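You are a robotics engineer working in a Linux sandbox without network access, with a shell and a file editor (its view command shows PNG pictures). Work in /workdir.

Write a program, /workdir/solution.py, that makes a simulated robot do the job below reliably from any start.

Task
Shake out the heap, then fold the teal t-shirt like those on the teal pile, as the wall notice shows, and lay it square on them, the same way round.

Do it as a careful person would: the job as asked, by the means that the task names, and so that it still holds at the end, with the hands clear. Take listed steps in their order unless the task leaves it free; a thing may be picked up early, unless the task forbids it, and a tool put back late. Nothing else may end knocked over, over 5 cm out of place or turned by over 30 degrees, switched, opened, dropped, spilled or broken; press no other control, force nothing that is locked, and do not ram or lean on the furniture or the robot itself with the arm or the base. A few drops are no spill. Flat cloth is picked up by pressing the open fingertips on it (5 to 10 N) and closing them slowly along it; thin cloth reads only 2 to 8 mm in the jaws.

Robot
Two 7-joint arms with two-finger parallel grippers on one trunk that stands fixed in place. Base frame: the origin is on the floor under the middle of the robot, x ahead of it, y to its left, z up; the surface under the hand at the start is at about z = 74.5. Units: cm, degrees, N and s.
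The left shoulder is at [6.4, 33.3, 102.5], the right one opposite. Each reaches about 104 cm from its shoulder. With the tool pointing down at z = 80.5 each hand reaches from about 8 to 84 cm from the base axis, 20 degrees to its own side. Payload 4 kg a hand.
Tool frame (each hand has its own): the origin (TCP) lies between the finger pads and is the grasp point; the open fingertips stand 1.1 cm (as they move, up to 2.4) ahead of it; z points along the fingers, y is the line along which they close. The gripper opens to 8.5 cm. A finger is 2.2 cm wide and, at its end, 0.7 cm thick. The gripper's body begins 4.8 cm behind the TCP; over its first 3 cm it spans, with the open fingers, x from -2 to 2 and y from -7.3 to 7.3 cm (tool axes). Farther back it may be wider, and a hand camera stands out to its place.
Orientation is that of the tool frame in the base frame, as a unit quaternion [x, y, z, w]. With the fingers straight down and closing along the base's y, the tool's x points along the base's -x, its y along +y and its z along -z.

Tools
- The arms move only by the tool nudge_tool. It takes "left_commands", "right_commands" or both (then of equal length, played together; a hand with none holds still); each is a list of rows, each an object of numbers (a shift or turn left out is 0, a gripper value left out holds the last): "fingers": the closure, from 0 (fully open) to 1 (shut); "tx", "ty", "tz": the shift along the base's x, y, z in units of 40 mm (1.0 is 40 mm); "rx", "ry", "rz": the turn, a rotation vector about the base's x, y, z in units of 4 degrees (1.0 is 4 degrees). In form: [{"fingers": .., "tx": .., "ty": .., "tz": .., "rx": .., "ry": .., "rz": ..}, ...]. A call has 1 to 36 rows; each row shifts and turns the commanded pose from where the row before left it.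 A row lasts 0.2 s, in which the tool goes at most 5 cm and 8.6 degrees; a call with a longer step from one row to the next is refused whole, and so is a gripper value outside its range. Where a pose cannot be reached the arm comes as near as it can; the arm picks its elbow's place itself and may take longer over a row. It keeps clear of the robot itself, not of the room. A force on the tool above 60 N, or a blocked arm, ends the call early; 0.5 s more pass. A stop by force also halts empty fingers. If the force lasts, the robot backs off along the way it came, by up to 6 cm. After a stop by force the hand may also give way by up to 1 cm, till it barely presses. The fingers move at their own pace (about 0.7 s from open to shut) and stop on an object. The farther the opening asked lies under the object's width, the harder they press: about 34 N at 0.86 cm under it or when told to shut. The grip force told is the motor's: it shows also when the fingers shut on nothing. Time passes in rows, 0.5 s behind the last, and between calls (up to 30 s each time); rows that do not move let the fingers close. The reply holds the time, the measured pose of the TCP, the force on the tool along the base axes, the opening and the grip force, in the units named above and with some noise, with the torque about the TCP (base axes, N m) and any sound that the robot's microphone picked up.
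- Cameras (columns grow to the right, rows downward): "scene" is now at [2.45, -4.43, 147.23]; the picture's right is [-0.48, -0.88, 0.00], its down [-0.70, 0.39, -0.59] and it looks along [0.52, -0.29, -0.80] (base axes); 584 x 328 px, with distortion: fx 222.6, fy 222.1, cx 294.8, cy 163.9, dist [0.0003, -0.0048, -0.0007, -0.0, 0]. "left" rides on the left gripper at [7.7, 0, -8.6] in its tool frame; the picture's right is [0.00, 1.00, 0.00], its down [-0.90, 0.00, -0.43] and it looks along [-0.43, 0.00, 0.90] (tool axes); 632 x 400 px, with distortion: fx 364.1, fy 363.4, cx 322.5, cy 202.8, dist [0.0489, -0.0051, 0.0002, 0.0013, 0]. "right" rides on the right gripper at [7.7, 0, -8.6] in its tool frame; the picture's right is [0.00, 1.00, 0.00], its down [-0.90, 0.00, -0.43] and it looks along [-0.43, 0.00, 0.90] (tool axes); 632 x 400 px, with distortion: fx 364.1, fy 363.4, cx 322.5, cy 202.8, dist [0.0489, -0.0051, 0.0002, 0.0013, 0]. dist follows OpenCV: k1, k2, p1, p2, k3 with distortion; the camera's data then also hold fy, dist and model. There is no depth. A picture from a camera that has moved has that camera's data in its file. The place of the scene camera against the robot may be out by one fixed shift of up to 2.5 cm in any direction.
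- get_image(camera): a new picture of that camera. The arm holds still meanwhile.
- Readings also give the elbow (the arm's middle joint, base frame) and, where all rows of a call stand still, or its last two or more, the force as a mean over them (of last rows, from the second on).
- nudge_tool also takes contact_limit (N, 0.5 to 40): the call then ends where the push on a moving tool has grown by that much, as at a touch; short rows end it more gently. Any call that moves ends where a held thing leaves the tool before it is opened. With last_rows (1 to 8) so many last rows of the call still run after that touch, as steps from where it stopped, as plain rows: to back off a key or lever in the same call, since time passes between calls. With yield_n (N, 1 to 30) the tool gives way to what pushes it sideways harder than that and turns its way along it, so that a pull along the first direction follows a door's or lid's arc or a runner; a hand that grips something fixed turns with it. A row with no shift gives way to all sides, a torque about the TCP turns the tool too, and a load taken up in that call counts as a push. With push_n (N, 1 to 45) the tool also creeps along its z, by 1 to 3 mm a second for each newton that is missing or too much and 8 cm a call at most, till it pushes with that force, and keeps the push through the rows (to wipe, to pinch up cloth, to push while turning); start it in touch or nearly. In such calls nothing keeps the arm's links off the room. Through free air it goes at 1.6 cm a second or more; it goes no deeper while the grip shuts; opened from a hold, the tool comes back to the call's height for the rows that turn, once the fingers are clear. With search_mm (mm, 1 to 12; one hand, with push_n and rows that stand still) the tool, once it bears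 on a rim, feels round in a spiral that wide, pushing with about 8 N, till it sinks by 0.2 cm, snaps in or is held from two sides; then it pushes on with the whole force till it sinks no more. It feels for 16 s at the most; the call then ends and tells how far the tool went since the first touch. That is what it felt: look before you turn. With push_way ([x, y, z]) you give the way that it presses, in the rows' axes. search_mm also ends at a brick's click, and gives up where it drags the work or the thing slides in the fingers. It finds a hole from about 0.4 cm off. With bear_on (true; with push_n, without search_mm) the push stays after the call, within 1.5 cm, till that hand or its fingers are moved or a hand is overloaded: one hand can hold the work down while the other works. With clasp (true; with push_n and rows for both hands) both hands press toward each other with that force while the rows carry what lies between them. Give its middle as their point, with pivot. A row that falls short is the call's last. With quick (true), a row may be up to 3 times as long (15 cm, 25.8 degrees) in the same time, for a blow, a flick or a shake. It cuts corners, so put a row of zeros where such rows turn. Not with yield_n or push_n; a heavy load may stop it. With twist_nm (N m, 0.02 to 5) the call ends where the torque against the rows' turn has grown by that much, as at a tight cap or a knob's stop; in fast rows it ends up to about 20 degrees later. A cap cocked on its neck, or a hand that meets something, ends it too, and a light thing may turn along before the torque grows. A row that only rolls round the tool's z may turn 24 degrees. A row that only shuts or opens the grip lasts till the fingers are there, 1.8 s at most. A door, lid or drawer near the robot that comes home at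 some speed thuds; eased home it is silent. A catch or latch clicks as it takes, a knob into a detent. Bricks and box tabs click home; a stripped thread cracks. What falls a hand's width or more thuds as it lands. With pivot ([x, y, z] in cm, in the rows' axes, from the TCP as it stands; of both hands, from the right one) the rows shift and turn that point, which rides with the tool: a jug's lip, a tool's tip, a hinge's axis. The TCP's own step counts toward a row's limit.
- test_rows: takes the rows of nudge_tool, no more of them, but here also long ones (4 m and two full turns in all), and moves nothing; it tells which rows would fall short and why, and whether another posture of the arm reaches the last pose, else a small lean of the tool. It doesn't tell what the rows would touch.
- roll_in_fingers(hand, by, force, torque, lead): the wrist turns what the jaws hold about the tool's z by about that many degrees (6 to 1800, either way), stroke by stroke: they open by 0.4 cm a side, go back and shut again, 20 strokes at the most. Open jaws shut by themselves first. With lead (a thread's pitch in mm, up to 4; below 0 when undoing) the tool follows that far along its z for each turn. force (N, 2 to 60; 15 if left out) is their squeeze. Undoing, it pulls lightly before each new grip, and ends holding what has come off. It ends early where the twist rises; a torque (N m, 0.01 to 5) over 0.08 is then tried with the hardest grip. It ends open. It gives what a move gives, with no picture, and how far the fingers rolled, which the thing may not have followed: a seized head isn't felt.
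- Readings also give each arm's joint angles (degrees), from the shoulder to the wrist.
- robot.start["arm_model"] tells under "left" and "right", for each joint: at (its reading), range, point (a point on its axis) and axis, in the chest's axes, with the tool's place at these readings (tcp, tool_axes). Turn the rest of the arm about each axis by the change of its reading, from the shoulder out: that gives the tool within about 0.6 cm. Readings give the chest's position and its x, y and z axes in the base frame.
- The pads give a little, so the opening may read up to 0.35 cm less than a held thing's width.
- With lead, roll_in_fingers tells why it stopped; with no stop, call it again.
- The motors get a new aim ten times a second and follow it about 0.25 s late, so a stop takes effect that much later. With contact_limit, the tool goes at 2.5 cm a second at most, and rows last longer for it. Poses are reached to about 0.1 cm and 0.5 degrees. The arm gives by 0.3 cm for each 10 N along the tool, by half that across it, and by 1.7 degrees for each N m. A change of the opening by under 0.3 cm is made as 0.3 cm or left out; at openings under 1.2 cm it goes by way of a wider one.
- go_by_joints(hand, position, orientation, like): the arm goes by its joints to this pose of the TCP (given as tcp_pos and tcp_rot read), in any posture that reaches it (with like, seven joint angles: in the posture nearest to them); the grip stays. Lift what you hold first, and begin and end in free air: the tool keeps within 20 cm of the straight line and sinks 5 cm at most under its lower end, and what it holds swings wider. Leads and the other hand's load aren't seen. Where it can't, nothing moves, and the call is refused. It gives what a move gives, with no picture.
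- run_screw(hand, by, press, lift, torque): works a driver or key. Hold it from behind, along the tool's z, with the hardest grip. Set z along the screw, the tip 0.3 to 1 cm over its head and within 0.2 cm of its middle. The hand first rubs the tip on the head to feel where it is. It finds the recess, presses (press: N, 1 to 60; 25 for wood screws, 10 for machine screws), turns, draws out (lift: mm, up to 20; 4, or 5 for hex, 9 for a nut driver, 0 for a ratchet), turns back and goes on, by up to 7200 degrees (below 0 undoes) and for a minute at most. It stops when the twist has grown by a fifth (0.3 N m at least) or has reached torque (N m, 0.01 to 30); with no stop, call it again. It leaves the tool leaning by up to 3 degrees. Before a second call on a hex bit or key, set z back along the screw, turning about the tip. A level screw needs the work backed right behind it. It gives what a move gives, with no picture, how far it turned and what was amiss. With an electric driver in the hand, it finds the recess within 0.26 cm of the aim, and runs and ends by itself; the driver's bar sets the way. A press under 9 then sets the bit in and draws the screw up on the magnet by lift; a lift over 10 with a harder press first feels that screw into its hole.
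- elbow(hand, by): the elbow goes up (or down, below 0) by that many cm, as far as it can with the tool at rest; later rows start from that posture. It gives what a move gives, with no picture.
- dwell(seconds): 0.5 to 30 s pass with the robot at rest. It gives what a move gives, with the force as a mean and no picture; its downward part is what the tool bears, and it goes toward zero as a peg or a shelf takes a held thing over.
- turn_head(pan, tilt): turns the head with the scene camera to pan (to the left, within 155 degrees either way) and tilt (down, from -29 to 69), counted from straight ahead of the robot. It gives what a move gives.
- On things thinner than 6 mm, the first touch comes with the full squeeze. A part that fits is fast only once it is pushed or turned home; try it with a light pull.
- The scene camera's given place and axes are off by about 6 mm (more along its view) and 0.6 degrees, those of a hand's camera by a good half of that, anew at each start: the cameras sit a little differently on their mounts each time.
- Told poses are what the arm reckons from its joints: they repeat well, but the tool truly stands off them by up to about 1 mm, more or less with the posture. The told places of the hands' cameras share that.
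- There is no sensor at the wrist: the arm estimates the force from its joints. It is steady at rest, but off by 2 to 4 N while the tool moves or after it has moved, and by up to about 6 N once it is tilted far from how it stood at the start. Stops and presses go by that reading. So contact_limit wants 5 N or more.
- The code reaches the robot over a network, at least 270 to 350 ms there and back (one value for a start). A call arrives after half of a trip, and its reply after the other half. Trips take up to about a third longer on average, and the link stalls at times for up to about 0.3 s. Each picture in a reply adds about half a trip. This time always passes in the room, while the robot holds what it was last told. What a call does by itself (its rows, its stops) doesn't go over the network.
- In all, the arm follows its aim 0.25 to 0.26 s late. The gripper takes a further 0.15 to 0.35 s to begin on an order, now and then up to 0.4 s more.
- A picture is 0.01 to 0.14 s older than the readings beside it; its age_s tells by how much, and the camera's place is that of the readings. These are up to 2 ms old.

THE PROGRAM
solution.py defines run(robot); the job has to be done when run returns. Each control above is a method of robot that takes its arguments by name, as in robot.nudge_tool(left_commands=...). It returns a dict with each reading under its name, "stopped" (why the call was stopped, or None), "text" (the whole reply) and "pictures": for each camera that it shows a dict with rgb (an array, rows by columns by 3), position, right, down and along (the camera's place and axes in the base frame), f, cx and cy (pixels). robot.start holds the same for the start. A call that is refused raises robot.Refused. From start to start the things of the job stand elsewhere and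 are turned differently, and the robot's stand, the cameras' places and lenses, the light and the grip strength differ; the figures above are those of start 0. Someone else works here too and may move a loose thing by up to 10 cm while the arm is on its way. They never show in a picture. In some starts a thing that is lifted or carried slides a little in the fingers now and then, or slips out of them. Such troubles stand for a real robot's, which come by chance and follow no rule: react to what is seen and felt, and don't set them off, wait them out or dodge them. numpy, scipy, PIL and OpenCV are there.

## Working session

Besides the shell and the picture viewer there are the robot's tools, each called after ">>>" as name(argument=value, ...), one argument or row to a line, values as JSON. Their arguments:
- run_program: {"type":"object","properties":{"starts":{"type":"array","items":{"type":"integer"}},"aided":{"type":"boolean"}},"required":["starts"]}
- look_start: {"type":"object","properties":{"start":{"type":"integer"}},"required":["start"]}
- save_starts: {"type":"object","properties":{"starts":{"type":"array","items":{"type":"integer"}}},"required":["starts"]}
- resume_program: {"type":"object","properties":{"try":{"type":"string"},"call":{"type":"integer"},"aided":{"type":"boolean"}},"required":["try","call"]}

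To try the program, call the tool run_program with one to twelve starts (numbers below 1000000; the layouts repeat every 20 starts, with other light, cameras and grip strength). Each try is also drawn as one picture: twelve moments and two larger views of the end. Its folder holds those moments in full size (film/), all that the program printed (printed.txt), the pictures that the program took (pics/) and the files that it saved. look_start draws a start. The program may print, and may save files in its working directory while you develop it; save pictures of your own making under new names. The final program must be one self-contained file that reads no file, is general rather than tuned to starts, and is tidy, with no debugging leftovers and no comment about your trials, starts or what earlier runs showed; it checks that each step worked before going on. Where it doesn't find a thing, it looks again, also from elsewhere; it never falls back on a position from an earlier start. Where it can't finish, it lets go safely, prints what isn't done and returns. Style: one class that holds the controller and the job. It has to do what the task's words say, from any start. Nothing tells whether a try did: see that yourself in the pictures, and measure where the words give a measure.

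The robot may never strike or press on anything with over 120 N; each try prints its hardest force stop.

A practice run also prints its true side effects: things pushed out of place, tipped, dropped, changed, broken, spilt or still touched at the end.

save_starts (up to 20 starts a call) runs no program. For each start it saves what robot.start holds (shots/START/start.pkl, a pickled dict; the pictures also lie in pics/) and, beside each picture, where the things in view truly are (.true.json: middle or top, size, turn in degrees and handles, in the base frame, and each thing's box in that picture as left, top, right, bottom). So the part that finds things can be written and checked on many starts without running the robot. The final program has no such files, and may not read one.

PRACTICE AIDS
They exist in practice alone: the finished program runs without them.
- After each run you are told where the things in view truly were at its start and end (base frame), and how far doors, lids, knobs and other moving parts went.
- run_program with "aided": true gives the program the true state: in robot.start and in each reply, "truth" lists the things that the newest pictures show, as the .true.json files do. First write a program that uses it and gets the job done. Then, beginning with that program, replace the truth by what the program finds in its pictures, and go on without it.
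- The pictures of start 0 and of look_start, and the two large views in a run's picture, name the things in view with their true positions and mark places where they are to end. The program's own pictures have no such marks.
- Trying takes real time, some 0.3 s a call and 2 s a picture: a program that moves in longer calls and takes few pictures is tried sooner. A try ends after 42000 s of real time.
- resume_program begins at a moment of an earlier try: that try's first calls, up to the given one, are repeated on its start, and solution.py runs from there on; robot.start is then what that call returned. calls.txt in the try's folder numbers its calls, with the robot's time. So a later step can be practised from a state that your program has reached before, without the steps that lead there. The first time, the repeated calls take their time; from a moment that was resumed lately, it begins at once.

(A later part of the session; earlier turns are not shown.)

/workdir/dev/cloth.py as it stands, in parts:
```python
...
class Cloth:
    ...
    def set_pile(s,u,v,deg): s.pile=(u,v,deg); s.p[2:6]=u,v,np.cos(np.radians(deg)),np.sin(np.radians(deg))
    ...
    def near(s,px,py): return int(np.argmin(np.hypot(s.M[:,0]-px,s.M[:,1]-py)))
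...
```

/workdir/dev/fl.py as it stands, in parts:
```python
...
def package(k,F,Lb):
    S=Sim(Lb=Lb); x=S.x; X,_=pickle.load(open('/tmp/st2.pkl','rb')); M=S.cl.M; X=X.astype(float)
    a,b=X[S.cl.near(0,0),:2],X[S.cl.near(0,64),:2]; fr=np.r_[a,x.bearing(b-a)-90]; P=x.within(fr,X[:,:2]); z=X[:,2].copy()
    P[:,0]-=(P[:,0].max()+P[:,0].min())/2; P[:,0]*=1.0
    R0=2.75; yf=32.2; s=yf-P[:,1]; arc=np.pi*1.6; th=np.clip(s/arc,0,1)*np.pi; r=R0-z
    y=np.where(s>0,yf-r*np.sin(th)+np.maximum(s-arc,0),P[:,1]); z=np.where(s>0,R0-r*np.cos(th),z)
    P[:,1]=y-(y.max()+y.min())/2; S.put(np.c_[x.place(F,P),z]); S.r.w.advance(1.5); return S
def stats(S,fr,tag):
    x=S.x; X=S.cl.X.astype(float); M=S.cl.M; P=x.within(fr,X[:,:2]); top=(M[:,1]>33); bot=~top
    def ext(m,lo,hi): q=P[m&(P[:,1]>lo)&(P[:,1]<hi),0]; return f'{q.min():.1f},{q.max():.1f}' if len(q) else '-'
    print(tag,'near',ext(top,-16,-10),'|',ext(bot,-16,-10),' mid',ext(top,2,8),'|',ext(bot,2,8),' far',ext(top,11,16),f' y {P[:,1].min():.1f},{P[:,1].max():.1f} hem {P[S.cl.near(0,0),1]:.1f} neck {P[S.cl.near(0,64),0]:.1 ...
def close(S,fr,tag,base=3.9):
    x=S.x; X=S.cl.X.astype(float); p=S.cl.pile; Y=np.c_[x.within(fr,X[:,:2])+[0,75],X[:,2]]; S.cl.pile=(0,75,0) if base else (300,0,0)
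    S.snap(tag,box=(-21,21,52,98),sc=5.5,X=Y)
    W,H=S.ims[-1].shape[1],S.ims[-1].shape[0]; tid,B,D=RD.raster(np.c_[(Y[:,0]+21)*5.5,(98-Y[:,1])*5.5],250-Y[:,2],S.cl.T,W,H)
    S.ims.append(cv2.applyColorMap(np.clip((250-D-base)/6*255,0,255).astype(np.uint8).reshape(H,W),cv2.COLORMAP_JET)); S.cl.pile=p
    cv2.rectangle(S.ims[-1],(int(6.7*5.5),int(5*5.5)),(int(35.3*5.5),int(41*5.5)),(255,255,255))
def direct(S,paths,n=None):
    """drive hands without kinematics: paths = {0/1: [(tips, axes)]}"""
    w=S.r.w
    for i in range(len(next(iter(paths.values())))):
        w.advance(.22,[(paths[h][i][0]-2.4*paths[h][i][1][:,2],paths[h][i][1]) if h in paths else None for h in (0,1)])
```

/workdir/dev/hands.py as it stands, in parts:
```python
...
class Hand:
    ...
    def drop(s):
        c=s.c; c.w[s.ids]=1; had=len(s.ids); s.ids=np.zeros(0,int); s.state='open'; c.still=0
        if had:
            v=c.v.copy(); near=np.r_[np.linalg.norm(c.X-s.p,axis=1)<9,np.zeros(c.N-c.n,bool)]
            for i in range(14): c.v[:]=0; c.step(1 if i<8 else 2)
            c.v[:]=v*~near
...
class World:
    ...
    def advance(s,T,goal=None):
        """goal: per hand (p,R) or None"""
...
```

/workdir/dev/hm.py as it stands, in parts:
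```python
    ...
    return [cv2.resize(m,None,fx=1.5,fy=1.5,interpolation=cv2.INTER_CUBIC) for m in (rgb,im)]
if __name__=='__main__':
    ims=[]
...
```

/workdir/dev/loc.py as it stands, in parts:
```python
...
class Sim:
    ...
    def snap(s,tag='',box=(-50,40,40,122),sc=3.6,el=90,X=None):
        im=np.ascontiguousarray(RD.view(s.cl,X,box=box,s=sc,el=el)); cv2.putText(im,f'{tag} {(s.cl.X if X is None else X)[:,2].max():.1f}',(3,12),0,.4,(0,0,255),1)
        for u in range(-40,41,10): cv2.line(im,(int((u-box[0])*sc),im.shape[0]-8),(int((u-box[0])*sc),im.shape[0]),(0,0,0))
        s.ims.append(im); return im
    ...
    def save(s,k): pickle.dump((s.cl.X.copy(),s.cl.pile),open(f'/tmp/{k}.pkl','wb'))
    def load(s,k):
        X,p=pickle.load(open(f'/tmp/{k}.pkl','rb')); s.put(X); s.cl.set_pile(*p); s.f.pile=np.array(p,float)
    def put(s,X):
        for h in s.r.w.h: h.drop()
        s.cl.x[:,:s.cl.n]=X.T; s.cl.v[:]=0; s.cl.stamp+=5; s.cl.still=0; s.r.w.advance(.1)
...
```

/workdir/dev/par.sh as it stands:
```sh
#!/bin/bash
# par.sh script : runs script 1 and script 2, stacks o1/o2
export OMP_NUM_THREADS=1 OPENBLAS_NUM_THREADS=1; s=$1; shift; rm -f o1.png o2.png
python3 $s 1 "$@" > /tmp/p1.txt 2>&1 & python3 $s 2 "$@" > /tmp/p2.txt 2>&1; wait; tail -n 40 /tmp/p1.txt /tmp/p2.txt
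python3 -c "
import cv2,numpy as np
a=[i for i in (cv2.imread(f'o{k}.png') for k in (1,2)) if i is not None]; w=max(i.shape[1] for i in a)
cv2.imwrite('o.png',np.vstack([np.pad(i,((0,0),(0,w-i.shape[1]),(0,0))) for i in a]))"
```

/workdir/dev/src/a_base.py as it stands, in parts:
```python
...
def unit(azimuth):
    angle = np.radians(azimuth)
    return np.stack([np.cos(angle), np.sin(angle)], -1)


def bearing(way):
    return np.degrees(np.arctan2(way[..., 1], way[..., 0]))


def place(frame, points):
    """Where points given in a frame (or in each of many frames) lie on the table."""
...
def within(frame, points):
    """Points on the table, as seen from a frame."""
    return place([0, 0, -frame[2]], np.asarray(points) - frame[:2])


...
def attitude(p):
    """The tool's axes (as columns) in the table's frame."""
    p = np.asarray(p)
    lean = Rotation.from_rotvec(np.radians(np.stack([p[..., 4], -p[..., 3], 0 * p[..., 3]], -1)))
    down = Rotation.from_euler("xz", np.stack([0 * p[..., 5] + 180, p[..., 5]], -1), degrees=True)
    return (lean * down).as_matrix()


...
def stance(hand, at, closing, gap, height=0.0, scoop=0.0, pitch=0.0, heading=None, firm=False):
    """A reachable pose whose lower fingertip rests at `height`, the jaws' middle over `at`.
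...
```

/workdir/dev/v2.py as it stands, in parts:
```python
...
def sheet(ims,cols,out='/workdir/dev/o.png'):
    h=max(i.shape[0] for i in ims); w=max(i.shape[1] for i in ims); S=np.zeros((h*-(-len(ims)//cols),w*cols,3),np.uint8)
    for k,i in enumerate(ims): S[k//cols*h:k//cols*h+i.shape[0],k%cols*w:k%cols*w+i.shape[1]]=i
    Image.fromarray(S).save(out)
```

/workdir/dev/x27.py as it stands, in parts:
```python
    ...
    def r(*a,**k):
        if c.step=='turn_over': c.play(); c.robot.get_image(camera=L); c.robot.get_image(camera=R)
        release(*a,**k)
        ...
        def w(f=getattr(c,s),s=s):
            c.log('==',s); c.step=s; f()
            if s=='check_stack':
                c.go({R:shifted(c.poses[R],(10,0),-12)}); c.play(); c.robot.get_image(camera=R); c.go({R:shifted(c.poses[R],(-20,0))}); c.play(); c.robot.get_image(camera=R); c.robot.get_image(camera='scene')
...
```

View /workdir/dev/o.png

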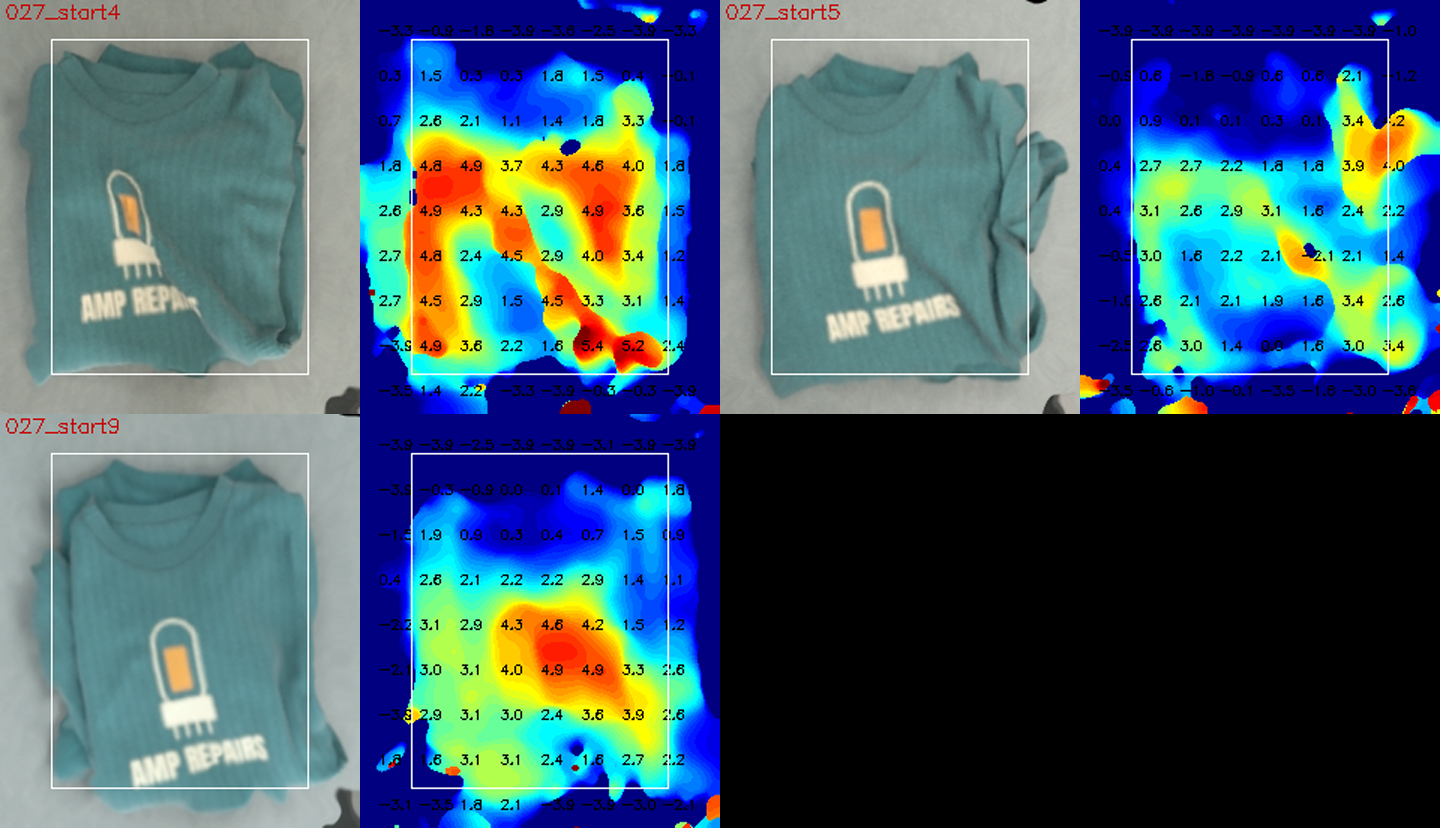

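```bash
cd /workdir/dev; cat cloth.py hands.py; cat l8.py l3.py
```

```text
"""My own rough two-layer t-shirt simulator (table frame, z from the table top)."""
import numpy as np, scipy.sparse as sp, cv2
from scipy.spatial import Delaunay, cKDTree
from jit import *
F=np.float32; I=np.int32
HALF=dict(hem=(22.5,0),pit=(22.5,44),cuff=(29.5,38.5),tip=(35.5,48.5),sh=(22,61.5),neck=(8.5,65.5))
def seg(a,b,h):
    n=max(1,round(np.hypot(*np.subtract(b,a))/h)); return list(np.linspace(a,b,n+1)[:-1])
def mesh(h,H=HALF):
    P=[];T=[];side=[];ids={}
    for f in (0,1):
        drop=(1.8,8.0)[f]; a=np.linspace(0,np.pi/2,200); arc=np.c_[H['neck'][0]*np.cos(a),H['neck'][1]-drop*np.sin(a)]
        s=np.r_[0,np.cumsum(np.hypot(*np.diff(arc,axis=0).T))]; t=np.linspace(0,s[-1],round(s[-1]/h)+1); arc=np.c_[np.interp(t,s,arc[:,0]),np.interp(t,s,arc[:,1])]; arc[-1,0]=0
        O=[];S=[]
        for a,b,sewn in (((0,0),H['hem'],0),(H['hem'],H['pit'],1),(H['pit'],H['cuff'],1),(H['cuff'],H['tip'],0),(H['tip'],H['sh'],1),(H['sh'],H['neck'],1)):
            q=seg(a,b,h); O+=q; S+=[sewn or (k==0 and a!=(0,0)) for k in range(len(q))]
        O+=list(arc); S+=[1]+[0]*(len(arc)-1); O=np.array(O); O=np.r_[O,O[-2:0:-1]*[-1,1]]; S=S+S[-2:0:-1]
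        gx,gy=np.meshgrid(np.arange(-40,40)*h,np.arange(0,90)*h*.866); gx=gx+(np.arange(90)%2)[:,None]*h/2
        G=np.c_[gx.ravel(),gy.ravel()]+f*np.array([.5*h,.29*h])+np.random.default_rng(f).normal(0,.04*h,(gx.size,2)); c=O.astype(F)
        G=np.array([g for g in G if abs(g[0])<40 and g[1]<70 and cv2.pointPolygonTest(c,(float(g[0]),float(g[1])),True)>.55*h])
        Q=np.r_[O,G]
        for it in range(4):
            t=Delaunay(Q).simplices; t=t[[cv2.pointPolygonTest(c,tuple(map(float,m)),True)>.05 for m in Q[t].mean(1)]]
            if it<3:
                acc=np.zeros_like(Q); np.add.at(acc,t.ravel(),np.repeat(Q[t].mean(1),3,0)); n=np.bincount(t.ravel(),minlength=len(Q)); Q[len(O):]=(acc/np.maximum(n,1)[:,None])[len(O):]
        m=[]
        for k,q in enumerate(Q):
            key=tuple(q.round(3)) if k<len(O) and S[k] else (f,k)+(0,)
            if key not in ids: ids[key]=len(P); P.append([*q,0 if len(key)==2 else 2*f-1])
            m.append(ids[key])
        t=np.array(m)[t]; T.append(t if f else t[:,::-1]); side+=[f]*len(t)
    return np.array(P),np.vstack(T),np.array(side)
def batches(C,dummy,rng):
    todo=list(rng.permutation(len(C))); out=[]
    while todo:
        used=set(); b=[]; k=0
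        while len(b)<16 and k<min(len(todo),200):
            if used.isdisjoint(C[todo[k]]): used.update(C[todo[k]]); b.append(todo.pop(k))
            else: k+=1
        out+=b+[-1]*(16-len(b))
    return np.array(out)
class Cloth:
    def __init__(s,h=1.9,Lb=1.3,mu_t=.5,mu_c=.4,th=.2,dt=6e-4,drag=1.0,H=HALF):
        rng=np.random.default_rng(0); s.h=h; s.dt=dt; s.th=th; s.H=H
        s.M,s.T,s.side=mesh(h,H); M,T=s.M,s.T; s.n=n=len(M); s.N=N=(n+4+15)//16*16
        s.x,s.xp,s.v,s.f,s.nrm=(np.zeros((3,N),F) for _ in range(5)); s.w=np.zeros(N,F); s.w[:n]=1
        s.x[:,n:]=np.array([[0],[80],[400]])+np.arange(N-n)*3
        em={}
        for k,t in enumerate(T):
            for a in range(3): em.setdefault(tuple(sorted((t[a],t[(a+1)%3]))),[]).append((t[(a+2)%3],s.side[k]))
        s.opp=np.array([[o[0][0],o[-1][0] if len(o)>1 else -1] for o in em.values()]); s.heal=None
        s.E=E=np.array(list(em)); Hg=np.array([[*e,o[0][0],o[1][0]] for e,o in em.items() if len(o)==2 and o[0][1]==o[1][1]])
        A=sp.coo_matrix((np.ones(2*len(E)),(E.ravel(),E[:,::-1].ravel())),(n,n)).tocsr(); s.avg=(sp.diags(1/np.asarray(A.sum(1)).ravel())@A).astype(F)
        P=M[:,:2]; L=np.linalg.norm(P[E[:,0]]-P[E[:,1]],axis=1); s.L=L
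        cr=lambda a,b:a[:,0]*b[:,1]-a[:,1]*b[:,0]
        area=np.abs(cr(P[T[:,1]]-P[T[:,0]],P[T[:,2]]-P[T[:,0]])).sum()/2/n
        e=P[Hg[:,1]]-P[Hg[:,0]]; le=np.linalg.norm(e,axis=1); W=np.zeros((len(Hg),4)); hs=0
        for k in (2,3):
            d=P[Hg[:,k]]-P[Hg[:,0]]; hk=np.abs(cr(e,d))/le; t=(d*e).sum(1)/le**2; W[:,k]=1/hk; W[:,0]-=(1-t)/hk; W[:,1]-=t/hk; hs=hs+hk
        Kb=981*Lb**3/area*le/(hs/2)
        o=batches(E,n,rng); ei=np.where(o[:,None]<0,[n,n+1],E[o]).T.astype(I).copy(); eL=np.where(o<0,3,L[o]).astype(F); s.ne=len(o)
        o=batches(Hg,n,rng); hi=np.where(o[:,None]<0,n+np.arange(4),Hg[o]).T.astype(I).copy(); hW=np.where(o[:,None]<0,0,W[o]).T.astype(F).copy(); hK=Kb[o].astype(F); s.nh=len(o)
        x,xp,v,f,w=s.x,s.xp,s.v,s.f,s.w; s.p=p=np.zeros(16,F); s.pi=pi=np.zeros(4,I); s.set_pile(66,76,0)
        def integrate():
            X=ld(x); U=ld(v); Nn=ld(s.nrm); Fo=ld(f); Wv=ld(w); vn=dot(U,Nn); k=vn*(vabs(vn)*(.03*drag)+1.0*drag); st(xp,X)
            a=[Fo[j]-Nn[j]*k-U[j]*(.5*drag) for j in range(3)]; a[2]=a[2]-981
            st(x,[X[j]+(U[j]+a[j]*Wv*dt)*dt for j in range(3)])
        def stretch():
            a,b=ld(ei); A,B=gat(x,a),gat(x,b); wa,wb=gat(w,a),gat(w,b); d=sub(B,A); l=sqrt(dot(d,d)+1e-8); C=l-ld(eL)
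            C=sel(C<0,C*.02,C*.7)/(l*(wa+wb+1e-6)); sca(x,a,add(A,scl(d,C*wa))); sca(x,b,sub(B,scl(d,C*wb)))
        def bend():
            ii=ld(hi); Wk=ld(hW); C=None; X0=gat(x,ii[0])
            for k in (1,2,3): t=scl(sub(gat(x,ii[k]),X0),Wk[k]); C=t if C is None else add(C,t)
            C=scl(C,ld(hK)*(vmin(dot(C,C),4)*.2+1))
            for k in range(4): sca(f,ii[k],sub(gat(f,ii[k]),scl(C,Wk[k])))
        def world():
            X=ld(x); Xp=ld(xp); Wv=ld(w)
            def push(X,dist,nv,mu):
                pen=vmax(th/2-dist,0)*Wv; X=add(X,scl(nv,pen)); d=sub(X,Xp); t=sub(d,scl(nv,dot(d,nv)))
                return sub(X,scl(t,vmin(pen*mu*rsqrt(dot(t,t)+1e-16),1)))
            c,sn=par(p,4),par(p,5); a=X[0]-par(p,2); b=X[1]-par(p,3); lx=a*c+b*sn; ly=b*c-a*sn
            dx=lx-clamp(lx,-13.1,13.1); dy=ly-clamp(ly,-17.4,17.4); q=[dx*c-dy*sn,dx*sn+dy*c,vmax(X[2]-2.7,0)+1e-5]; l=sqrt(dot(q,q))
            X=push(X,l-1.2,scl(q,1/l),mu_c*1.2)
            q=[X[0]*0,vmin(X[1]-49.4,0),X[2]-clamp(X[2],-2.5,-1)+1e-6]; l=sqrt(dot(q,q)); X=push(X,l-1,scl(q,1/l),mu_t)
            X=[vmax(X[0],-68),vmin(X[1],121.5),vmax(X[2],-74.4)]; st(x,X); st(v,scl(sub(X,Xp),1/dt))
        s.kint,s.kstr,s.kbend,s.kworld=(Kernel(k) for k in (integrate,stretch,bend,world))
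        s.lists=[]; CAP=600000; AC=80000; s.iota=np.arange(AC,dtype=I); s.perm=np.zeros(AC,I); HB=19
        s.Tt=T.T.astype(I).copy(); s.Et=E.T.astype(I).copy(); s.cand=cand=np.zeros((2,CAP+32),I); act=np.zeros((2,AC+32),I); s.act=act
        s.stamp=0; s.known=np.zeros(0,np.int64); s.ncross=0; s.fixes=0
        for kind in 'te':
            nb=len(T) if kind=='t' else len(E); na=n if kind=='t' else nb
            B=np.zeros((7,nb+32),F); B[:3,nb:]=1e5; Bi=np.zeros(nb+32,I); A=np.zeros((7,na),F); Ai=np.zeros(na,I); lo=np.zeros(na,I); hi_=np.zeros(na,I)
            ci=np.zeros((4,AC),I); cw=np.zeros((4,AC),F); cm=np.zeros((4,AC),F); cn=np.zeros((3,AC),F); cr0=np.zeros((3,AC),F); cth=np.zeros(AC,F); ck=np.zeros(AC,I); cs=np.zeros(AC,I)
            hk=np.zeros(1<<HB,I); hv=np.zeros((6,1<<HB),F)
            def broad():
                a=old(A); b=ld(B); d=sub(a[:3],b[:3]); u=sub(a[3:6],b[3:6]); u2=dot(u,u)+1e-6; r=a[6]+b[6]+u2*rsqrt(u2)*par(p,0)
                emit(dot(d,d)<r*r,cand,[old(Ai),ld(Bi)])
            def geom(a,b):
                if kind=='t':
                    ii=[a]+gat(s.Tt,b); X=[gat(x,i) for i in ii]; e1=sub(X[2],X[1]); e2=sub(X[3],X[1]); q=sub(X[0],X[1])
                    a11,a12,a22,b1,b2=dot(e1,e1)+1e-6,dot(e1,e2),dot(e2,e2)+1e-6,dot(q,e1),dot(q,e2); det=1/(a11*a22-a12*a12+1e-7)
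                    s_=(b1*a22-b2*a12)*det; t_=(b2*a11-b1*a12)*det; inner=(s_>0)&(t_>0)&(s_+t_<1)
                    s1=clamp(b1/a11,0,1); t2=clamp(b2/a22,0,1); t3=clamp((b2-b1+a11-a12)/(a11+a22-2*a12),0,1); s3=1-t3
                    d1=s1*(s1*a11-2*b1); d2=t2*(t2*a22-2*b2); d3=s3*(s3*a11+2*t3*a12-2*b1)+t3*(t3*a22-2*b2)
                    m=d1<d2; sb=m&s1; tb=andn(m,t2); m=d3<vmin(d1,d2); s_=sel(inner,s_,sel(m,s3,sb)); t_=sel(inner,t_,sel(m,t3,tb))
                    Wk=[const(1),s_+t_-1,-s_,-t_]; r=sub(q,add(scl(e1,s_),scl(e2,t_))); bad=ieq(a,ii[1])|ieq(a,ii[2])|ieq(a,ii[3])
                else:
                    ii=gat(s.Et,a)+gat(s.Et,b); X=[gat(x,i) for i in ii]; e1=sub(X[1],X[0]); e2=sub(X[3],X[2]); q=sub(X[0],X[2])
                    a11,a12,a22,b1,b2=dot(e1,e1)+1e-6,dot(e1,e2),dot(e2,e2)+1e-6,dot(q,e1),dot(q,e2)
                    s_=clamp((a12*b2-b1*a22)/(a11*a22-a12*a12+1e-5),0,1); t_=clamp((a12*s_+b2)/a22,0,1); s_=clamp((a12*t_-b1)/a11,0,1)
                    inner=(s_>0)&(s_<1)&(t_>0)&(t_<1); Wk=[1-s_,s_,t_-1,-t_]; r=sub(add(q,scl(e1,s_)),scl(e2,t_))
                    bad=ieq(ii[0],ii[2])|ieq(ii[0],ii[3])|ieq(ii[1],ii[2])|ieq(ii[1],ii[3])
                return ii,Wk,r,inner,bad,s_,t_
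            def mix(arr,ii,Wk):
                X0=gat(arr,ii[0]); r=None
                for k in (1,2,3): t=scl(sub(gat(arr,ii[k]),X0),Wk[k]); r=t if r is None else add(r,t)
                return r
            def narrow():
                a,b=ld(cand); ii,Wk,r,inner,bad,s_,t_=geom(a,b); l=sqrt(dot(r,r)+1e-12); u=mix(v,ii,Wk)
                ok=l+vmin(dot(u,r)/l,0)*par(p,0)*1.3<th+.06+sqrt(dot(u,u))*par(p,0)*.5
                if kind=='e': ok=ok&(inner|(l<th*.6))
                else: ok=ok&(inner|(l<th*1.6))
                emit(andn(bad,ok),act,[a,b])
            def setup():
                a,b=gat(act,ld(s.perm)); ii,Wk,r,inner,bad,s_,t_=geom(a,b); l=sqrt(dot(r,r)+1e-12); nv=scl(r,1/l)
                key=iadd(imul(a,iconst(16384)),b) if kind=='t' else iadd(imul(iadd(a,b),iconst(16411)),imul(a,b))
                sl=shr(imul(key,iconst(2654435761)),iconst(32-HB)); seen=ieq(gat(hk,sl),iadd(key,par(pi,0))); o=gat(hv,sl)
                sg=1 if kind=='t' else sel(a<b,const(1),const(-1))
                if kind=='e': sg=sel(iadd(a,iconst(1<<29))<iadd(b,iconst(1<<29)),const(1),const(-1)); o=scl(o,sg)
                flip=seen&inner&(dot(nv,o[:3])<-.5); sgn=sel(flip,const(-1),const(1)); nv=scl(nv,sgn)
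                st(ci,ii); st(cw,Wk); m=[Wk[k]*gat(w,ii[k]) for k in range(4)]; den=1/(m[0]*Wk[0]+m[1]*Wk[1]+m[2]*Wk[2]+m[3]*Wk[3]+.05)
                st(cm,scl(m,den)); st(cn,nv); st(cr0,[r[j]-(seen&o[3+j]) for j in range(3)]); st(cth,vmin(l*sgn+.05,th)); st(ck,key); st(cs,sl); st(sgs,sg if kind=='e' else const(1))
            sgs=np.zeros(AC,F)
            def solve():
                ii=ld(ci); Wk=ld(cw); X=[gat(x,i) for i in ii]; r=None
                for k in (1,2,3): t=scl(sub(X[k],X[0]),Wk[k]); r=t if r is None else add(r,t)
                nv=ld(cn); lam=vmax(ld(cth)-dot(r,nv),0); d=sub(r,ld(cr0)); t=sub(d,scl(nv,dot(d,nv)))
                dl=sub(scl(nv,lam),scl(t,vmin(lam*mu_c*rsqrt(dot(t,t)+1e-16),1))); st(cr0,add(r,dl)); m=ld(cm); on=lam>0
                for k in range(4): sca(x,ii[k],add(X[k],scl(dl,m[k])),on)
            def save():
                r=mix(x,ld(ci),ld(cw)); sl=ld(cs); sca(hk,sl,iadd(ld(ck),par(pi,1))); sca(hv,sl,scl(ld(cn)+sub(r,ld(cr0)),ld(sgs)))
            s.lists.append(dict(kind=kind,A=A,Ai=Ai,B=B,Bi=Bi,lo=lo,hi=hi_,nb=nb,n=0,broad=Kernel(broad,lo,hi_,CAP),narrow=Kernel(narrow,cap=AC-32),setup=Kernel(setup),solve=Kernel(solve),save=Kernel(save)))
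        xA,xB=s.lists[1],s.lists[0]; s.xlo=np.zeros(len(E),I); s.xhi=np.zeros(len(E),I)
        def xbroad():
            a=old(xA['A']); b=ld(xB['B']); d=sub(a[:3],b[:3]); u=sub(a[3:6],b[3:6]); r=(a[6]+b[6])*.92+sqrt(dot(u,u))*par(p,0); emit(dot(d,d)<r*r,cand,[old(xA['Ai']),ld(xB['Bi'])])
        def cross(a,b): return [a[1]*b[2]-a[2]*b[1],a[2]*b[0]-a[0]*b[2],a[0]*b[1]-a[1]*b[0]]
        def xnarrow():
            a,b=ld(cand); ii=gat(s.Et,a)+gat(s.Tt,b); X=[gat(x,i) for i in ii]; d=sub(X[1],X[0]); e1=sub(X[3],X[2]); e2=sub(X[4],X[2]); pp=cross(d,e2); det=1/(dot(e1,pp)+1e-9)
            o=sub(X[0],X[2]); q=cross(o,e1); u_=dot(o,pp)*det; v_=dot(d,q)*det; w_=dot(e2,q)*det; bad=None
            for i in ii[:2]:
                for j in ii[2:]: bad=ieq(i,j) if bad is None else bad|ieq(i,j)
            emit(andn(bad,(u_>0)&(v_>0)&(u_+v_<1)&(w_>0)&(w_<1)),act,[a,b])
        s.kxb=Kernel(xbroad,s.xlo,s.xhi,CAP); s.kxn=Kernel(xnarrow,cap=AC-32)
        s.t=0; s.still=0
        s.VT=sp.coo_matrix((np.ones(T.size,F),(T.ravel(),np.repeat(np.arange(len(T)),3))),(n,len(T))).tocsr(); s.count=0
    def set_pile(s,u,v,deg): s.pile=(u,v,deg); s.p[2:6]=u,v,np.cos(np.radians(deg)),np.sin(np.radians(deg))
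    @property
    def X(s): return s.x[:,:s.n].T
    def flat(s,u,v,deg,face_up=False):
        a=np.radians(deg-90); sg=1 if face_up else -1; px=s.M[:,0]*sg; py=s.M[:,1]-32
        s.x[:,:s.n]=u+px*np.cos(a)-py*np.sin(a),v+px*np.sin(a)+py*np.cos(a),s.th*1.1+sg*s.M[:,2]*s.th*.55; s.v[:]=0; s.still=0
    def near(s,px,py): return int(np.argmin(np.hypot(s.M[:,0]-px,s.M[:,1]-py)))
    def contacts(s,T):
        s.p[0]=T; s.stamp+=1; s.pi[:2]=(s.stamp-1)*7%1000003,s.stamp*7%1000003; n=s.n
        xv=np.concatenate([s.x[:,:n],s.v[:,:n]]); ax=int(np.argmax(xv[:3].std(1))); vm=min(1.,2*T*float(np.abs(xv[3+ax]-xv[3+ax].mean()).max()))
        for L in s.lists:
            if L['kind']=='t':
                q=[xv.take(i,1) for i in s.Tt]; c=(q[0]+q[1]+q[2])*F(1/3); r=np.sqrt(np.max([((k[:3]-c[:3])**2).sum(0) for k in q],0))
                if s.count%4==0:
                    a,b=q[1][:3]-q[0][:3],q[2][:3]-q[0][:3]; nn=s.VT@np.stack([a[1]*b[2]-a[2]*b[1],a[2]*b[0]-a[0]*b[2],a[0]*b[1]-a[1]*b[0]],1); s.nrm[:,:n]=(nn/(np.linalg.norm(nn,axis=1)[:,None]+.3)).T
            else:
                q=[xv.take(i,1) for i in s.Et]; c=(q[0]+q[1])*F(.5); r=np.sqrt(((q[0][:3]-c[:3])**2).sum(0))
            o=np.argsort(c[ax]); nb=L['nb']; B=L['B']; B[:6,:nb]=c.take(o,1); B[6,:nb]=r[o]; L['Bi'][:nb]=o; key=B[ax,:nb]; R=s.h*.75
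            if L['kind']=='t':
                o=np.argsort(xv[ax]); L['A'][:6]=xv.take(o,1); L['A'][6]=s.th*.6; L['Ai'][:]=o; k=L['A'][ax]
                L['lo'][:]=4*np.searchsorted(key,k-R-vm); L['hi'][:]=4*np.searchsorted(key,k+R+vm)
            else:
                L['A'][:]=B[:,:nb]; L['A'][6]+=s.th*.2; L['Ai'][:]=o; L['lo'][:]=4*(s.iota[:nb]+1); L['hi'][:]=4*np.searchsorted(key,key+1.2*s.h+vm)
            m=L['broad'].f(len(L['Ai'])); L['m']=m; s.cand[:,m:m+16]=0 if L['kind']=='e' else [[s.T[0,0]],[0]]
            m=L['narrow'].f(m) if m else 0; nbt=(m+15)//16; L['n']=16*nbt
            if m:
                s.perm[:16*nbt]=np.minimum(s.iota[:nbt,None]+s.iota[:16]*nbt,m-1).ravel(); L['setup'].f(16*nbt)
        key=s.lists[0]['B'][ax,:len(s.T)]; k=s.lists[1]['A'][ax]; s.xlo[:]=4*np.searchsorted(key,k-s.h*1.1); s.xhi[:]=4*np.searchsorted(key,k+s.h*1.1)
        s.xm=m=s.kxb.f(len(k)); s.cand[:,m:m+16]=0; s.x0=s.x.copy()
    def untangle(s):
        from scipy.sparse.csgraph import connected_components
        links=np.zeros((0,5),I); x=s.x
        for it in range(8):
            m=s.kxn.f(s.xm); a,b=s.act[0,:m].astype(np.int64),s.act[1,:m]; key=a*65536+b
            new=~np.isin(key,s.known) if m else key
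            if not m or not new.any(): break
            links=np.r_[links,np.c_[s.E[a[new]],s.T[b[new]]]]; ids,inv=np.unique(links,return_inverse=True); inv=inv.reshape(-1,5)
            lab=np.arange(len(ids))
            for _ in range(20):
                old=lab.copy(); np.minimum.at(lab,inv.ravel(),np.repeat(lab[inv].min(1),5)); lab=lab[lab]
                if (old==lab).all(): break
            wt=np.where(s.w[ids]>0,1,30.); tot=np.bincount(lab,wt)+1e-9
            for j in range(3):
                x[j,ids]=s.x0[j,ids]+(np.bincount(lab,wt*(x[j,ids]-s.x0[j,ids]))/tot)[lab]; s.v[j,ids]=(np.bincount(lab,wt*s.v[j,ids])/tot)[lab]
            s.fixes+=1
        s.known=key; s.ncross=m
    def plan(s):
        vm=float(np.sqrt(((s.v[:,:s.n]**2).sum(0)).max())); s.vmax=vm
        return int(np.clip(.6/(vm+1)/s.dt/4,1,4))*4
    def step(s,k):
        s.contacts(k*s.dt); s.count+=1; sol=[(L['solve'].f,L['n']) for L in s.lists if L['n']]; N=s.N
        for i in range(k):
            if i%4==0: s.f[:]=0; s.kbend.f(s.nh)
            s.kint.f(N); s.kstr.f(s.ne)
            for f,m in sol: f(m)
            s.kworld.f(N)
        s.untangle()
        for L in s.lists:
            if L['n']: L['save'].f(L['n'])
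        V=s.v[:,:s.n]; V+=((s.avg@V.T).T-V)*(s.w[:s.n]*F(25*k*s.dt)); s.t+=k*s.dt
    def run(s,T):
        t=s.t+T
        while s.t<t: s.step(s.plan())
"""Gripper model on top of my cloth simulator (table frame, z from the table top)."""
from cloth import *
from scipy.spatial.transform import Rotation as Rot
def down(close,tilt=0,az=0):
    """tool frame: fingers closing along azimuth close"""
    a=np.radians(close); y=np.array([np.cos(a),np.sin(a),0]); z=np.array([0,0,-1.]); R=np.c_[np.cross(y,z),y,z]
    b=np.radians(az); return Rot.from_rotvec(np.radians(tilt)*np.array([np.sin(b),-np.cos(b),0])).as_matrix()@R
def tip_ahead(gap): return 2.4-1.3*(gap/8.5)**2.6
class Hand:
    def __init__(s,cl):
        s.c=cl; s.p=np.array([0,0,200.]); s.R=down(0); s.gap=8.5; s.aim=8.5; s.ids=np.zeros(0,int); s.loc=np.zeros((0,3)); s.state='open'; s.read=8.5; s.layers=0; s.depth=99
    def local(s): return (s.c.X-s.p)@s.R
    def drop(s):
        c=s.c; c.w[s.ids]=1; had=len(s.ids); s.ids=np.zeros(0,int); s.state='open'; c.still=0
        if had:
            v=c.v.copy(); near=np.r_[np.linalg.norm(c.X-s.p,axis=1)<9,np.zeros(c.N-c.n,bool)]
            for i in range(14): c.v[:]=0; c.step(1 if i<8 else 2)
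            c.v[:]=v*~near
    def fingers(s,dt):
        c=s.c
        if s.aim>s.gap+1e-6:
            if len(s.ids): s.drop()
            s.gap=min(s.aim,s.gap+12*dt); s.read=s.gap; s.state='open'
        elif s.aim<s.gap-1e-6 and s.state!='held':
            g=max(s.aim,s.gap-6*dt); tz=tip_ahead(s.gap)
            if s.state=='open':
                L=s.local(); pad=(np.abs(L[:,0])<1.1+.42*c.h)&(L[:,2]<tz+.7+1.1*abs(s.R[2,0]))&(L[:,2]>-4)&(c.w[:c.n]>0)
                if (pad&(np.abs(L[:,1])<s.gap/2+1.2)).any():
                    i=np.nonzero(pad&(np.abs(np.abs(L[:,1])-s.gap/2-.35)<.5*c.h)&(L[:,2]>tz-3))[0]
                    s.ids=i; s.loc=L[i].copy(); s.sg=np.sign(L[i,1]); c.w[i]=0; s.state='closing'; s.z0=c.X[i,2].copy(); s.g0=s.gap
                    s.mid=np.nonzero(pad&(np.abs(L[:,1])<s.gap/2)&(c.w[:c.n]>0))[0]
            if s.state=='closing':
                c.still=0; y=s.loc[:,1]-s.sg*(s.gap-g)/2; s.loc[:,1]=s.sg*np.maximum(s.sg*y,.3+.8*(s.z0-.1).clip(0,1.2))
                L=(c.X[s.mid]-s.p)@s.R; over=L[:,1]-L[:,1].clip(-g/2-.2,g/2+.2)
                c.v[:,s.mid]+=(-s.R[:,1][:,None]*over*(9000*dt)+np.array([0,0,2200*dt])[:,None]).astype(F)
                if g<.9:
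                    L=s.local(); i=np.union1d(s.ids,s.mid[np.abs(L[s.mid,1])<1.3]); i=i[(L[i,2]<tz+1.2)]
                    c.w[s.ids]=1; s.ids=i; s.loc=L[i].copy(); c.w[i]=0; s.state='held' if len(i) else 'open'
                    s.read=min(2.5,.14+.018*len(i)*(c.h/1.9)**2); s.gap=g=s.read
            if s.state!='held': s.gap=s.read=g
    def drive(s,p,R,dt):
        s.p,s.R=p,R
        if len(s.ids):
            T=s.loc@R.T+p
            if s.state=='closing': T[:,2]=s.z0
            T[:,2]=np.maximum(T[:,2],.1); s.c.v[:,s.ids]=((T-s.c.X[s.ids])/dt).T
class World:
    def __init__(s,**kw):
        s.c=Cloth(**kw); s.h=[Hand(s.c),Hand(s.c)]; s.t=0; s.awake=0; s.on_frame=None; s.ft=0
    def advance(s,T,goal=None):
        """goal: per hand (p,R) or None"""
        c=s.c; goal=goal or [None,None]; A=[]
        for h,g in zip(s.h,goal):
            g=g or (h.p,h.R); A.append((h.p.copy(),h.R.copy(),np.asarray(g[0],float),Rot.from_matrix(g[1]@h.R.T).as_rotvec()))
            if len(h.ids) and (np.abs(A[-1][2]-h.p).max()>1e-3 or np.abs(A[-1][3]).max()>1e-4): c.still=0
        t=0
        while t<T-1e-9:
            sleep=c.still>.25
            if sleep: dt=min(.02,T-t)
            else:
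                k=c.plan(); dt=k*c.dt
            t+=dt; f=min(1,t/T)
            for h,(p0,R0,p1,w) in zip(s.h,A):
                h.fingers(dt); th=np.linalg.norm(w)*f; R=R0
                if th>1e-9:
                    a=w*f/th; K=np.array([[0,-a[2],a[1]],[a[2],0,-a[0]],[-a[1],a[0],0]]); R=(np.eye(3)+np.sin(th)*K+(1-np.cos(th))*K@K)@R0
                h.drive(p0+(p1-p0)*f,R,dt)
            if not sleep:
                c.step(k); s.awake+=dt
                moving=any(len(h.ids) and (h.state=='closing' or np.abs(a[2]-a[0]).max()>1e-3) for h,a in zip(s.h,A))
                c.still=c.still+dt if not moving and np.percentile(np.abs(c.v[:,:c.n:7]).max(0),97)<.7 else 0
                if c.still>.25: c.v[:]=0
        s.t+=t
    # direct helpers for strategy tests
    def pinch(s,spots,gap=4.5):
        for h,q in zip(s.h,spots):
            if q is None: continue
            h.drop(); h.gap=h.aim=gap; h.R=down(q[2]); h.p=np.array([q[0],q[1],(q[3] if len(q)>3 else 0)+2.3]); h.aim=0
        s.advance(gap/6+.1)
    def path(s,L=None,R=None,speed=22,turn=(0,0)):
        n=len(L if L is not None else R)
        for k in range(n):
            g=[None if P is None else (np.array(P[k],float),Rot.from_euler('z',a/n,degrees=True).as_matrix()@h.R) for P,h,a in zip((L,R),s.h,turn)]
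            s.advance(max(.05,max(np.linalg.norm(x[0]-h.p) for x,h in zip(g,s.h) if x)/speed),g)
    def release(s,which=(0,1),wait=.8):
        s.advance(.3)
        for k in which: s.h[k].aim=5
        s.advance(wait)
    def at(s,px,py): return s.c.X[s.c.near(px,py)].astype(float)
def crossings(c):
    X=c.X.astype(float); E,T=c.E,c.T
    m=cKDTree(X[E].mean(1)).sparse_distance_matrix(cKDTree(X[T].mean(1)),c.h*1.15,output_type='ndarray'); e,t=E[m['i']],T[m['j']]
    k=~(e[:,:,None]==t[:,None,:]).any((1,2)); e,t=e[k],t[k]
    o=X[e[:,0]]; d=X[e[:,1]]-o; a=X[t[:,0]]; e1=X[t[:,1]]-a; e2=X[t[:,2]]-a; p=np.cross(d,e2); det=(e1*p).sum(1)+1e-12; s=o-a; u=(s*p).sum(1)/det; q=np.cross(s,e1); v=(d*q).sum(1)/det; w=(e2*q).sum(1)/det
    k=(u>0)&(v>0)&(u+v<1)&(w>0)&(w<1); e,t=e[k],t[k]; far=np.linalg.norm(c.M[e[:,0],:2]-c.M[t[:,0],:2],axis=1)>5
    return int((~far).sum()),int(far.sum()),e,t
def hang(w,m0,m1,r=2.2):
    """start hanging from two pattern points, hands along v"""
    c=w.c
    for h in w.h: h.drop()
    d=np.subtract(m1,m0); D=np.hypot(*d); e=d/D; nrm=np.array([e[1],-e[0]]); P=c.M[:,:2]-m0
    sg=1 if (P@nrm).mean()>0 else -1
    rng=np.random.default_rng(int(D*100)); a=P@e; b=P@nrm*sg
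    c.x[:,:c.n]=c.M[:,2]*.13*sg+.8*np.sin(a/7+rng.uniform(0,6))*b/50+.004*np.minimum(b,0)**2*rng.choice([-1,1]),a-D/2+76,85-b; c.v[:]=0; c.still=0; c.stamp+=5
    for h,m in zip(w.h,(m0,m1)):
        j=np.nonzero(np.hypot(*(c.M[:,:2]-m).T)<r)[0]; h.R=down(90); h.p=c.X[j].mean(0).astype(float); h.ids=j; h.loc=h.local()[j]; c.w[j]=0; h.state='held'; h.aim=h.gap=0
    return D
from loc import *
k=int(sys.argv[1])
S=Sim(Lb=(1.7,2.0)[k-1],over=dict(HEM_END=70.5,STRIP=28.8)); x=S.x; f=S.f; L,R=x.L,x.R
S.flat(0,52,-4); f.go({R:x.pose((-12,90),30,95,30),L:x.PARKED}); f.play()
S.do('fold_sides'); S.save(f'st{k}'); S.do('fold_hem'); S.save(f'pk{k}'); print(f.find_package(np.array([-10,66.])),S.at((0,0),(0,64),(13,0),(-13,0)))
RD.sheet(S.ims,2,f'o{k}.png')
from loc import *
k=int(sys.argv[1])
def chain(seed,Lb):
    S=Sim(Lb=Lb); x=S.x; f=S.f; L,R=x.L,x.R
    S.flat(-5,52,(10,-10,25,-5)[seed],up=False)
    tip=S.at((37,50.5))[0][:2]; f.end=tip
    f.find_heap=lambda:f.shirt_in(f.look([tip,(-5,75)],1),tip)
    o=f.lay_to_the_right
    def l(s): print('span',s); o(s); f.play(); S.snap('right')
    f.lay_to_the_right=l
    o2=f.fold_left_side
    def l2(a): o2(a); f.play(); S.snap('left')
    f.fold_left_side=l2
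    o3=f.find_side
    def l3(*a): r=o3(*a); print('side',a[0],r.body,r.arm,r.flat,round(r.cloth.printed),r.tucked,r.slack,flush=True); return r
    f.find_side=l3
    ofl=x.fold_line
    def fl(*a): r=ofl(*a); print('line',r); return r
    x.fold_line=fl
    try: S.do('hang_and_shake','spread_by_the_ends','lay_by_a_side',snap=False); S.do('fold_sides'); S.save(f'st{seed}'); print(S.at((0,0),(0,30),(0,64))); S.do('fold_hem'); S.save(f'pk{seed}')
    except RuntimeError as e: print('ERR',e); S.snap('err')
    return S.ims
RD.sheet(chain(k-1,(1.7,2.0)[k-1]),5,f'o{k}.png')
```

```bash
cd /workdir/dev; cat > fl2.py <<'E'
"""flip studies, second version"""
from fl import *
F=np.array([-22.5,72.5,9])
def build(Lb,mu_t=.6,mu_c=.8,skew=0,yf=31.6):
    S=Sim(Lb=Lb,mu_t=mu_t,mu_c=mu_c); x=S.x; X,_=pickle.load(open('/tmp/st2.pkl','rb')); S.put(X); S.r.w.advance(1.2); X=S.cl.X.astype(float)
    a,b=X[S.cl.near(0,0),:2],X[S.cl.near(0,64),:2]; fr=np.r_[a,x.bearing(b-a)-90]; P=x.within(fr,X[:,:2]); z=X[:,2].copy()
    P[:,0]-=(P[:,0].max()+P[:,0].min())/2
    R0=z.max()+.25; s=yf-P[:,1]; arc=np.pi*R0*.7; th=np.clip(s/arc,0,1)*np.pi; r=R0-z
    y=np.where(s>0,yf-r*np.sin(th)+np.maximum(s-arc,0),P[:,1]); z=np.where(s>0,R0-r*np.cos(th),z)
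    P[:,1]=y-(y.max()+y.min())/2; S.put(np.c_[x.place(F,P),z]); S.cl.still=0; S.r.w.advance(2); return S
def front(S,tag):
    X=S.cl.X.astype(float); P=S.x.within(F,X[:,:2]); p=S.cl.pile; S.cl.pile=(300,0,0)
    S.snap(tag,box=(-18,50,48,85),sc=3.4,X=np.c_[P[:,0],X[:,2]+52,P[:,1]+40]); S.cl.pile=p
if __name__=='__main__':
    k=int(sys.argv[1]); t=time.time(); S=build((1.1,1.4)[k-1]); stats(S,F,'pk'); close(S,F,'pk',0); S.save(f'pp{k}'); print(time.time()-t)
    x=S.x; f=S.f; L,R=x.L,x.R; P=x.within(F,S.cl.X[:,:2]); w=np.ptp(P[:,0]); size=np.array([w,np.ptp(P[:,1])]); pile=np.r_[x.place(F,[(w+28.6)/2+2.2,0]),F[2]]; S.cl.set_pile(*pile)
    W=S.r.w; st={}; V=np.r_[x.unit(F[2]+90),0]; paths={}
    for i,(hand,y) in enumerate(((L,4),(R,23))):
        p=x.stance(hand,x.place(F,[-w/2+2.35,y-size[1]/2]),F[2],5.5,scoop=18,pitch=25,firm=True); tips,ax=p[:3],x.attitude(p)
        h=W.h[i]; h.drop(); h.gap=h.aim=5.5; h.R=ax; h.p=tips-2.4*ax[:,2]-[0,0,.4]; h.aim=0; st[i]=tips+[0,0,1.5],ax
    W.advance(1.2)
    for i,y in enumerate((4,23)):
        tips,ax=st[i]; print(S.cl.M[W.h[i].ids,:2].round().astype(int).tolist()); end=np.r_[x.place(pile,[14.3-2.5,y-size[1]/2]),6.8]
        sh=np.interp(np.linspace(0,1,20),[0,.13,.3,.58,.76,1],[0,.1,.27,.6,.8,1]); z=np.interp(sh,[0,.1,.27,.6,.8,1],[tips[2],9,17,19,19,6.8])
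        paths[i]=[(np.r_[(tips+s*(end-tips))[:2],zz],Rot.from_rotvec(V*np.radians((0,53)[i])*s).as_matrix()@ax) for s,zz in zip(sh,z)]
    for a in range(0,20,4): direct(S,{i:p[a:a+4] for i,p in paths.items()}); front(S,str(a))
    for h in W.h: h.aim=3
    W.advance(1.5); stats(S,pile,'027'); close(S,pile,'027'); print(time.time()-t)
    RD.sheet(S.ims[:2]+S.ims[-2:]+S.ims[2:-2],5,f'o{k}.png')
E
ls /tmp/st2.pkl && ./par.sh fl2.py
```

```text
/tmp/st2.pkl
==> /tmp/p1.txt <==
pk near -12.9,13.6 | -13.3,13.2  mid -12.7,13.5 | -13.9,12.3  far -12.2,13.1  y -16.7,17.9 hem 9.4 neck 2.5 z 1.8
10.600359678268433
[[12, 21], [18, 21], [20, 21], [11, 23], [13, 23], [15, 23], [17, 23], [19, 23], [21, 23], [12, 25], [14, 25], [18, 25], [20, 25], [13, 26], [17, 26], [19, 26], [18, 28], [17, 30], [18, 31], [11, 33], [13, 33], [17, 33], [19, 33], [14, 35], [18, 35], [17, 36], [11, 22], [19, 22], [21, 22], [14, 24], [20, 24], [22, 24], [13, 25], [19, 25], [21, 25], [12, 27], [14, 27], [18, 27], [20, 27], [19, 29], [19, 32], [21, 32], [12, 33], [18, 33], [20, 33], [19, 35], [21, 35]]
[[11, 2], [12, 2], [14, 2], [16, 2], [18, 2], [20, 2], [10, 3], [11, 3], [13, 3], [15, 3], [17, 3], [19, 3], [21, 3], [23, 3], [12, 5], [14, 5], [16, 5], [18, 5], [20, 5], [15, 53], [17, 53], [14, 54], [16, 54], [18, 54], [15, 56], [17, 56], [11, 2], [13, 2], [15, 2], [17, 2], [19, 2], [21, 2], [10, 4], [12, 4], [14, 4], [16, 4], [18, 4], [20, 4], [22, 4], [15, 5], [12, 53], [14, 53], [18, 53], [20, 53], [17, 55], [19, 55], [18, 56]]
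027 near -2.0,26.8 | 8.3,32.3  mid 0.2,15.0 | 10.0,18.0  far 10.0,10.0  y -17.6,11.4 hem 2.6 neck -0.1 z 7.3
48.521941900253296
Traceback (most recent call last):
  File "/workdir/dev/fl2.py", line 29, in <module>
    RD.sheet(S.ims[:2]+S.ims[-2:]+S.ims[2:-2],5,f'o{k}.png')
    ~~~~~~~~^^^^^^^^^^^^^^^^^^^^^^^^^^^^^^^^^^^^^^^^^^^^^^^^
  File "/workdir/dev/render.py", line 42, in sheet
    ims=list(ims)+[ims[0]*0]*(-len(ims)%cols); cv2.imwrite(path,np.vstack([np.hstack(ims[i:i+cols]) for i in range(0,len(ims),cols)]))
                                                                           ~~~~~~~~~^^^^^^^^^^^^^^^
ValueError: all the input array dimensions except for the concatenation axis must match exactly, but along dimension 0, the array at index 0 has size 253 and the array at index 4 has size 125

==> /tmp/p2.txt <==
pk near -12.8,13.7 | -13.3,13.6  mid -12.7,13.6 | -14.0,12.4  far -12.2,13.1  y -17.0,17.9 hem 9.5 neck 2.5 z 1.7
12.418673038482666
[[10, 21], [12, 21], [18, 21], [20, 21], [11, 23], [13, 23], [15, 23], [17, 23], [19, 23], [21, 23], [14, 25], [16, 25], [18, 25], [20, 25], [13, 26], [17, 26], [19, 26], [18, 28], [18, 31], [11, 33], [13, 33], [17, 33], [19, 33], [21, 33], [18, 35], [20, 35], [11, 22], [15, 22], [17, 22], [19, 22], [21, 22], [14, 24], [16, 24], [18, 24], [20, 24], [22, 24], [13, 25], [19, 25], [21, 25], [14, 27], [18, 27], [20, 27], [19, 29], [18, 30], [19, 32], [21, 32], [12, 33], [18, 33], [20, 33], [22, 33], [19, 35], [21, 35]]
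[[11, 2], [12, 2], [14, 2], [16, 2], [18, 2], [20, 2], [10, 3], [11, 3], [13, 3], [15, 3], [17, 3], [19, 3], [21, 3], [23, 3], [10, 5], [12, 5], [14, 5], [16, 5], [18, 5], [20, 5], [22, 5], [13, 53], [15, 53], [17, 53], [14, 54], [16, 54], [18, 54], [11, 2], [13, 2], [15, 2], [17, 2], [19, 2], [21, 2], [10, 4], [12, 4], [14, 4], [16, 4], [18, 4], [20, 4], [22, 4], [15, 5], [14, 53], [18, 53], [20, 53], [17, 55], [19, 55]]
027 near -4.0,17.8 | 8.9,22.2  mid -4.1,13.4 | 1.8,17.5  far 5.6,9.2  y -17.1,12.5 hem 4.9 neck -5.4 z 7.2
57.680809020996094
Traceback (most recent call last):
  File "/workdir/dev/fl2.py", line 29, in <module>
    RD.sheet(S.ims[:2]+S.ims[-2:]+S.ims[2:-2],5,f'o{k}.png')
    ~~~~~~~~^^^^^^^^^^^^^^^^^^^^^^^^^^^^^^^^^^^^^^^^^^^^^^^^
  File "/workdir/dev/render.py", line 42, in sheet
    ims=list(ims)+[ims[0]*0]*(-len(ims)%cols); cv2.imwrite(path,np.vstack([np.hstack(ims[i:i+cols]) for i in range(0,len(ims),cols)]))
                                                                           ~~~~~~~~~^^^^^^^^^^^^^^^
ValueError: all the input array dimensions except for the concatenation axis must match exactly, but along dimension 0, the array at index 0 has size 253 and the array at index 4 has size 125[ WARN:0@0.014] global loadsave.cpp:275 findDecoder imread_('o1.png'): can't open/read file: check file path/integrity
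[ WARN:0@0.014] global loadsave.cpp:275 findDecoder imread_('o2.png'): can't open/read file: check file path/integrity
Traceback (most recent call last):
  File "<string>", line 3, in <module>
    a=[i for i in (cv2.imread(f'o{k}.png') for k in (1,2)) if i is not None]; w=max(i.shape[1] for i in a)
                                                                                ~~~^^^^^^^^^^^^^^^^^^^^^^^
ValueError: max() iterable argument is empty
```

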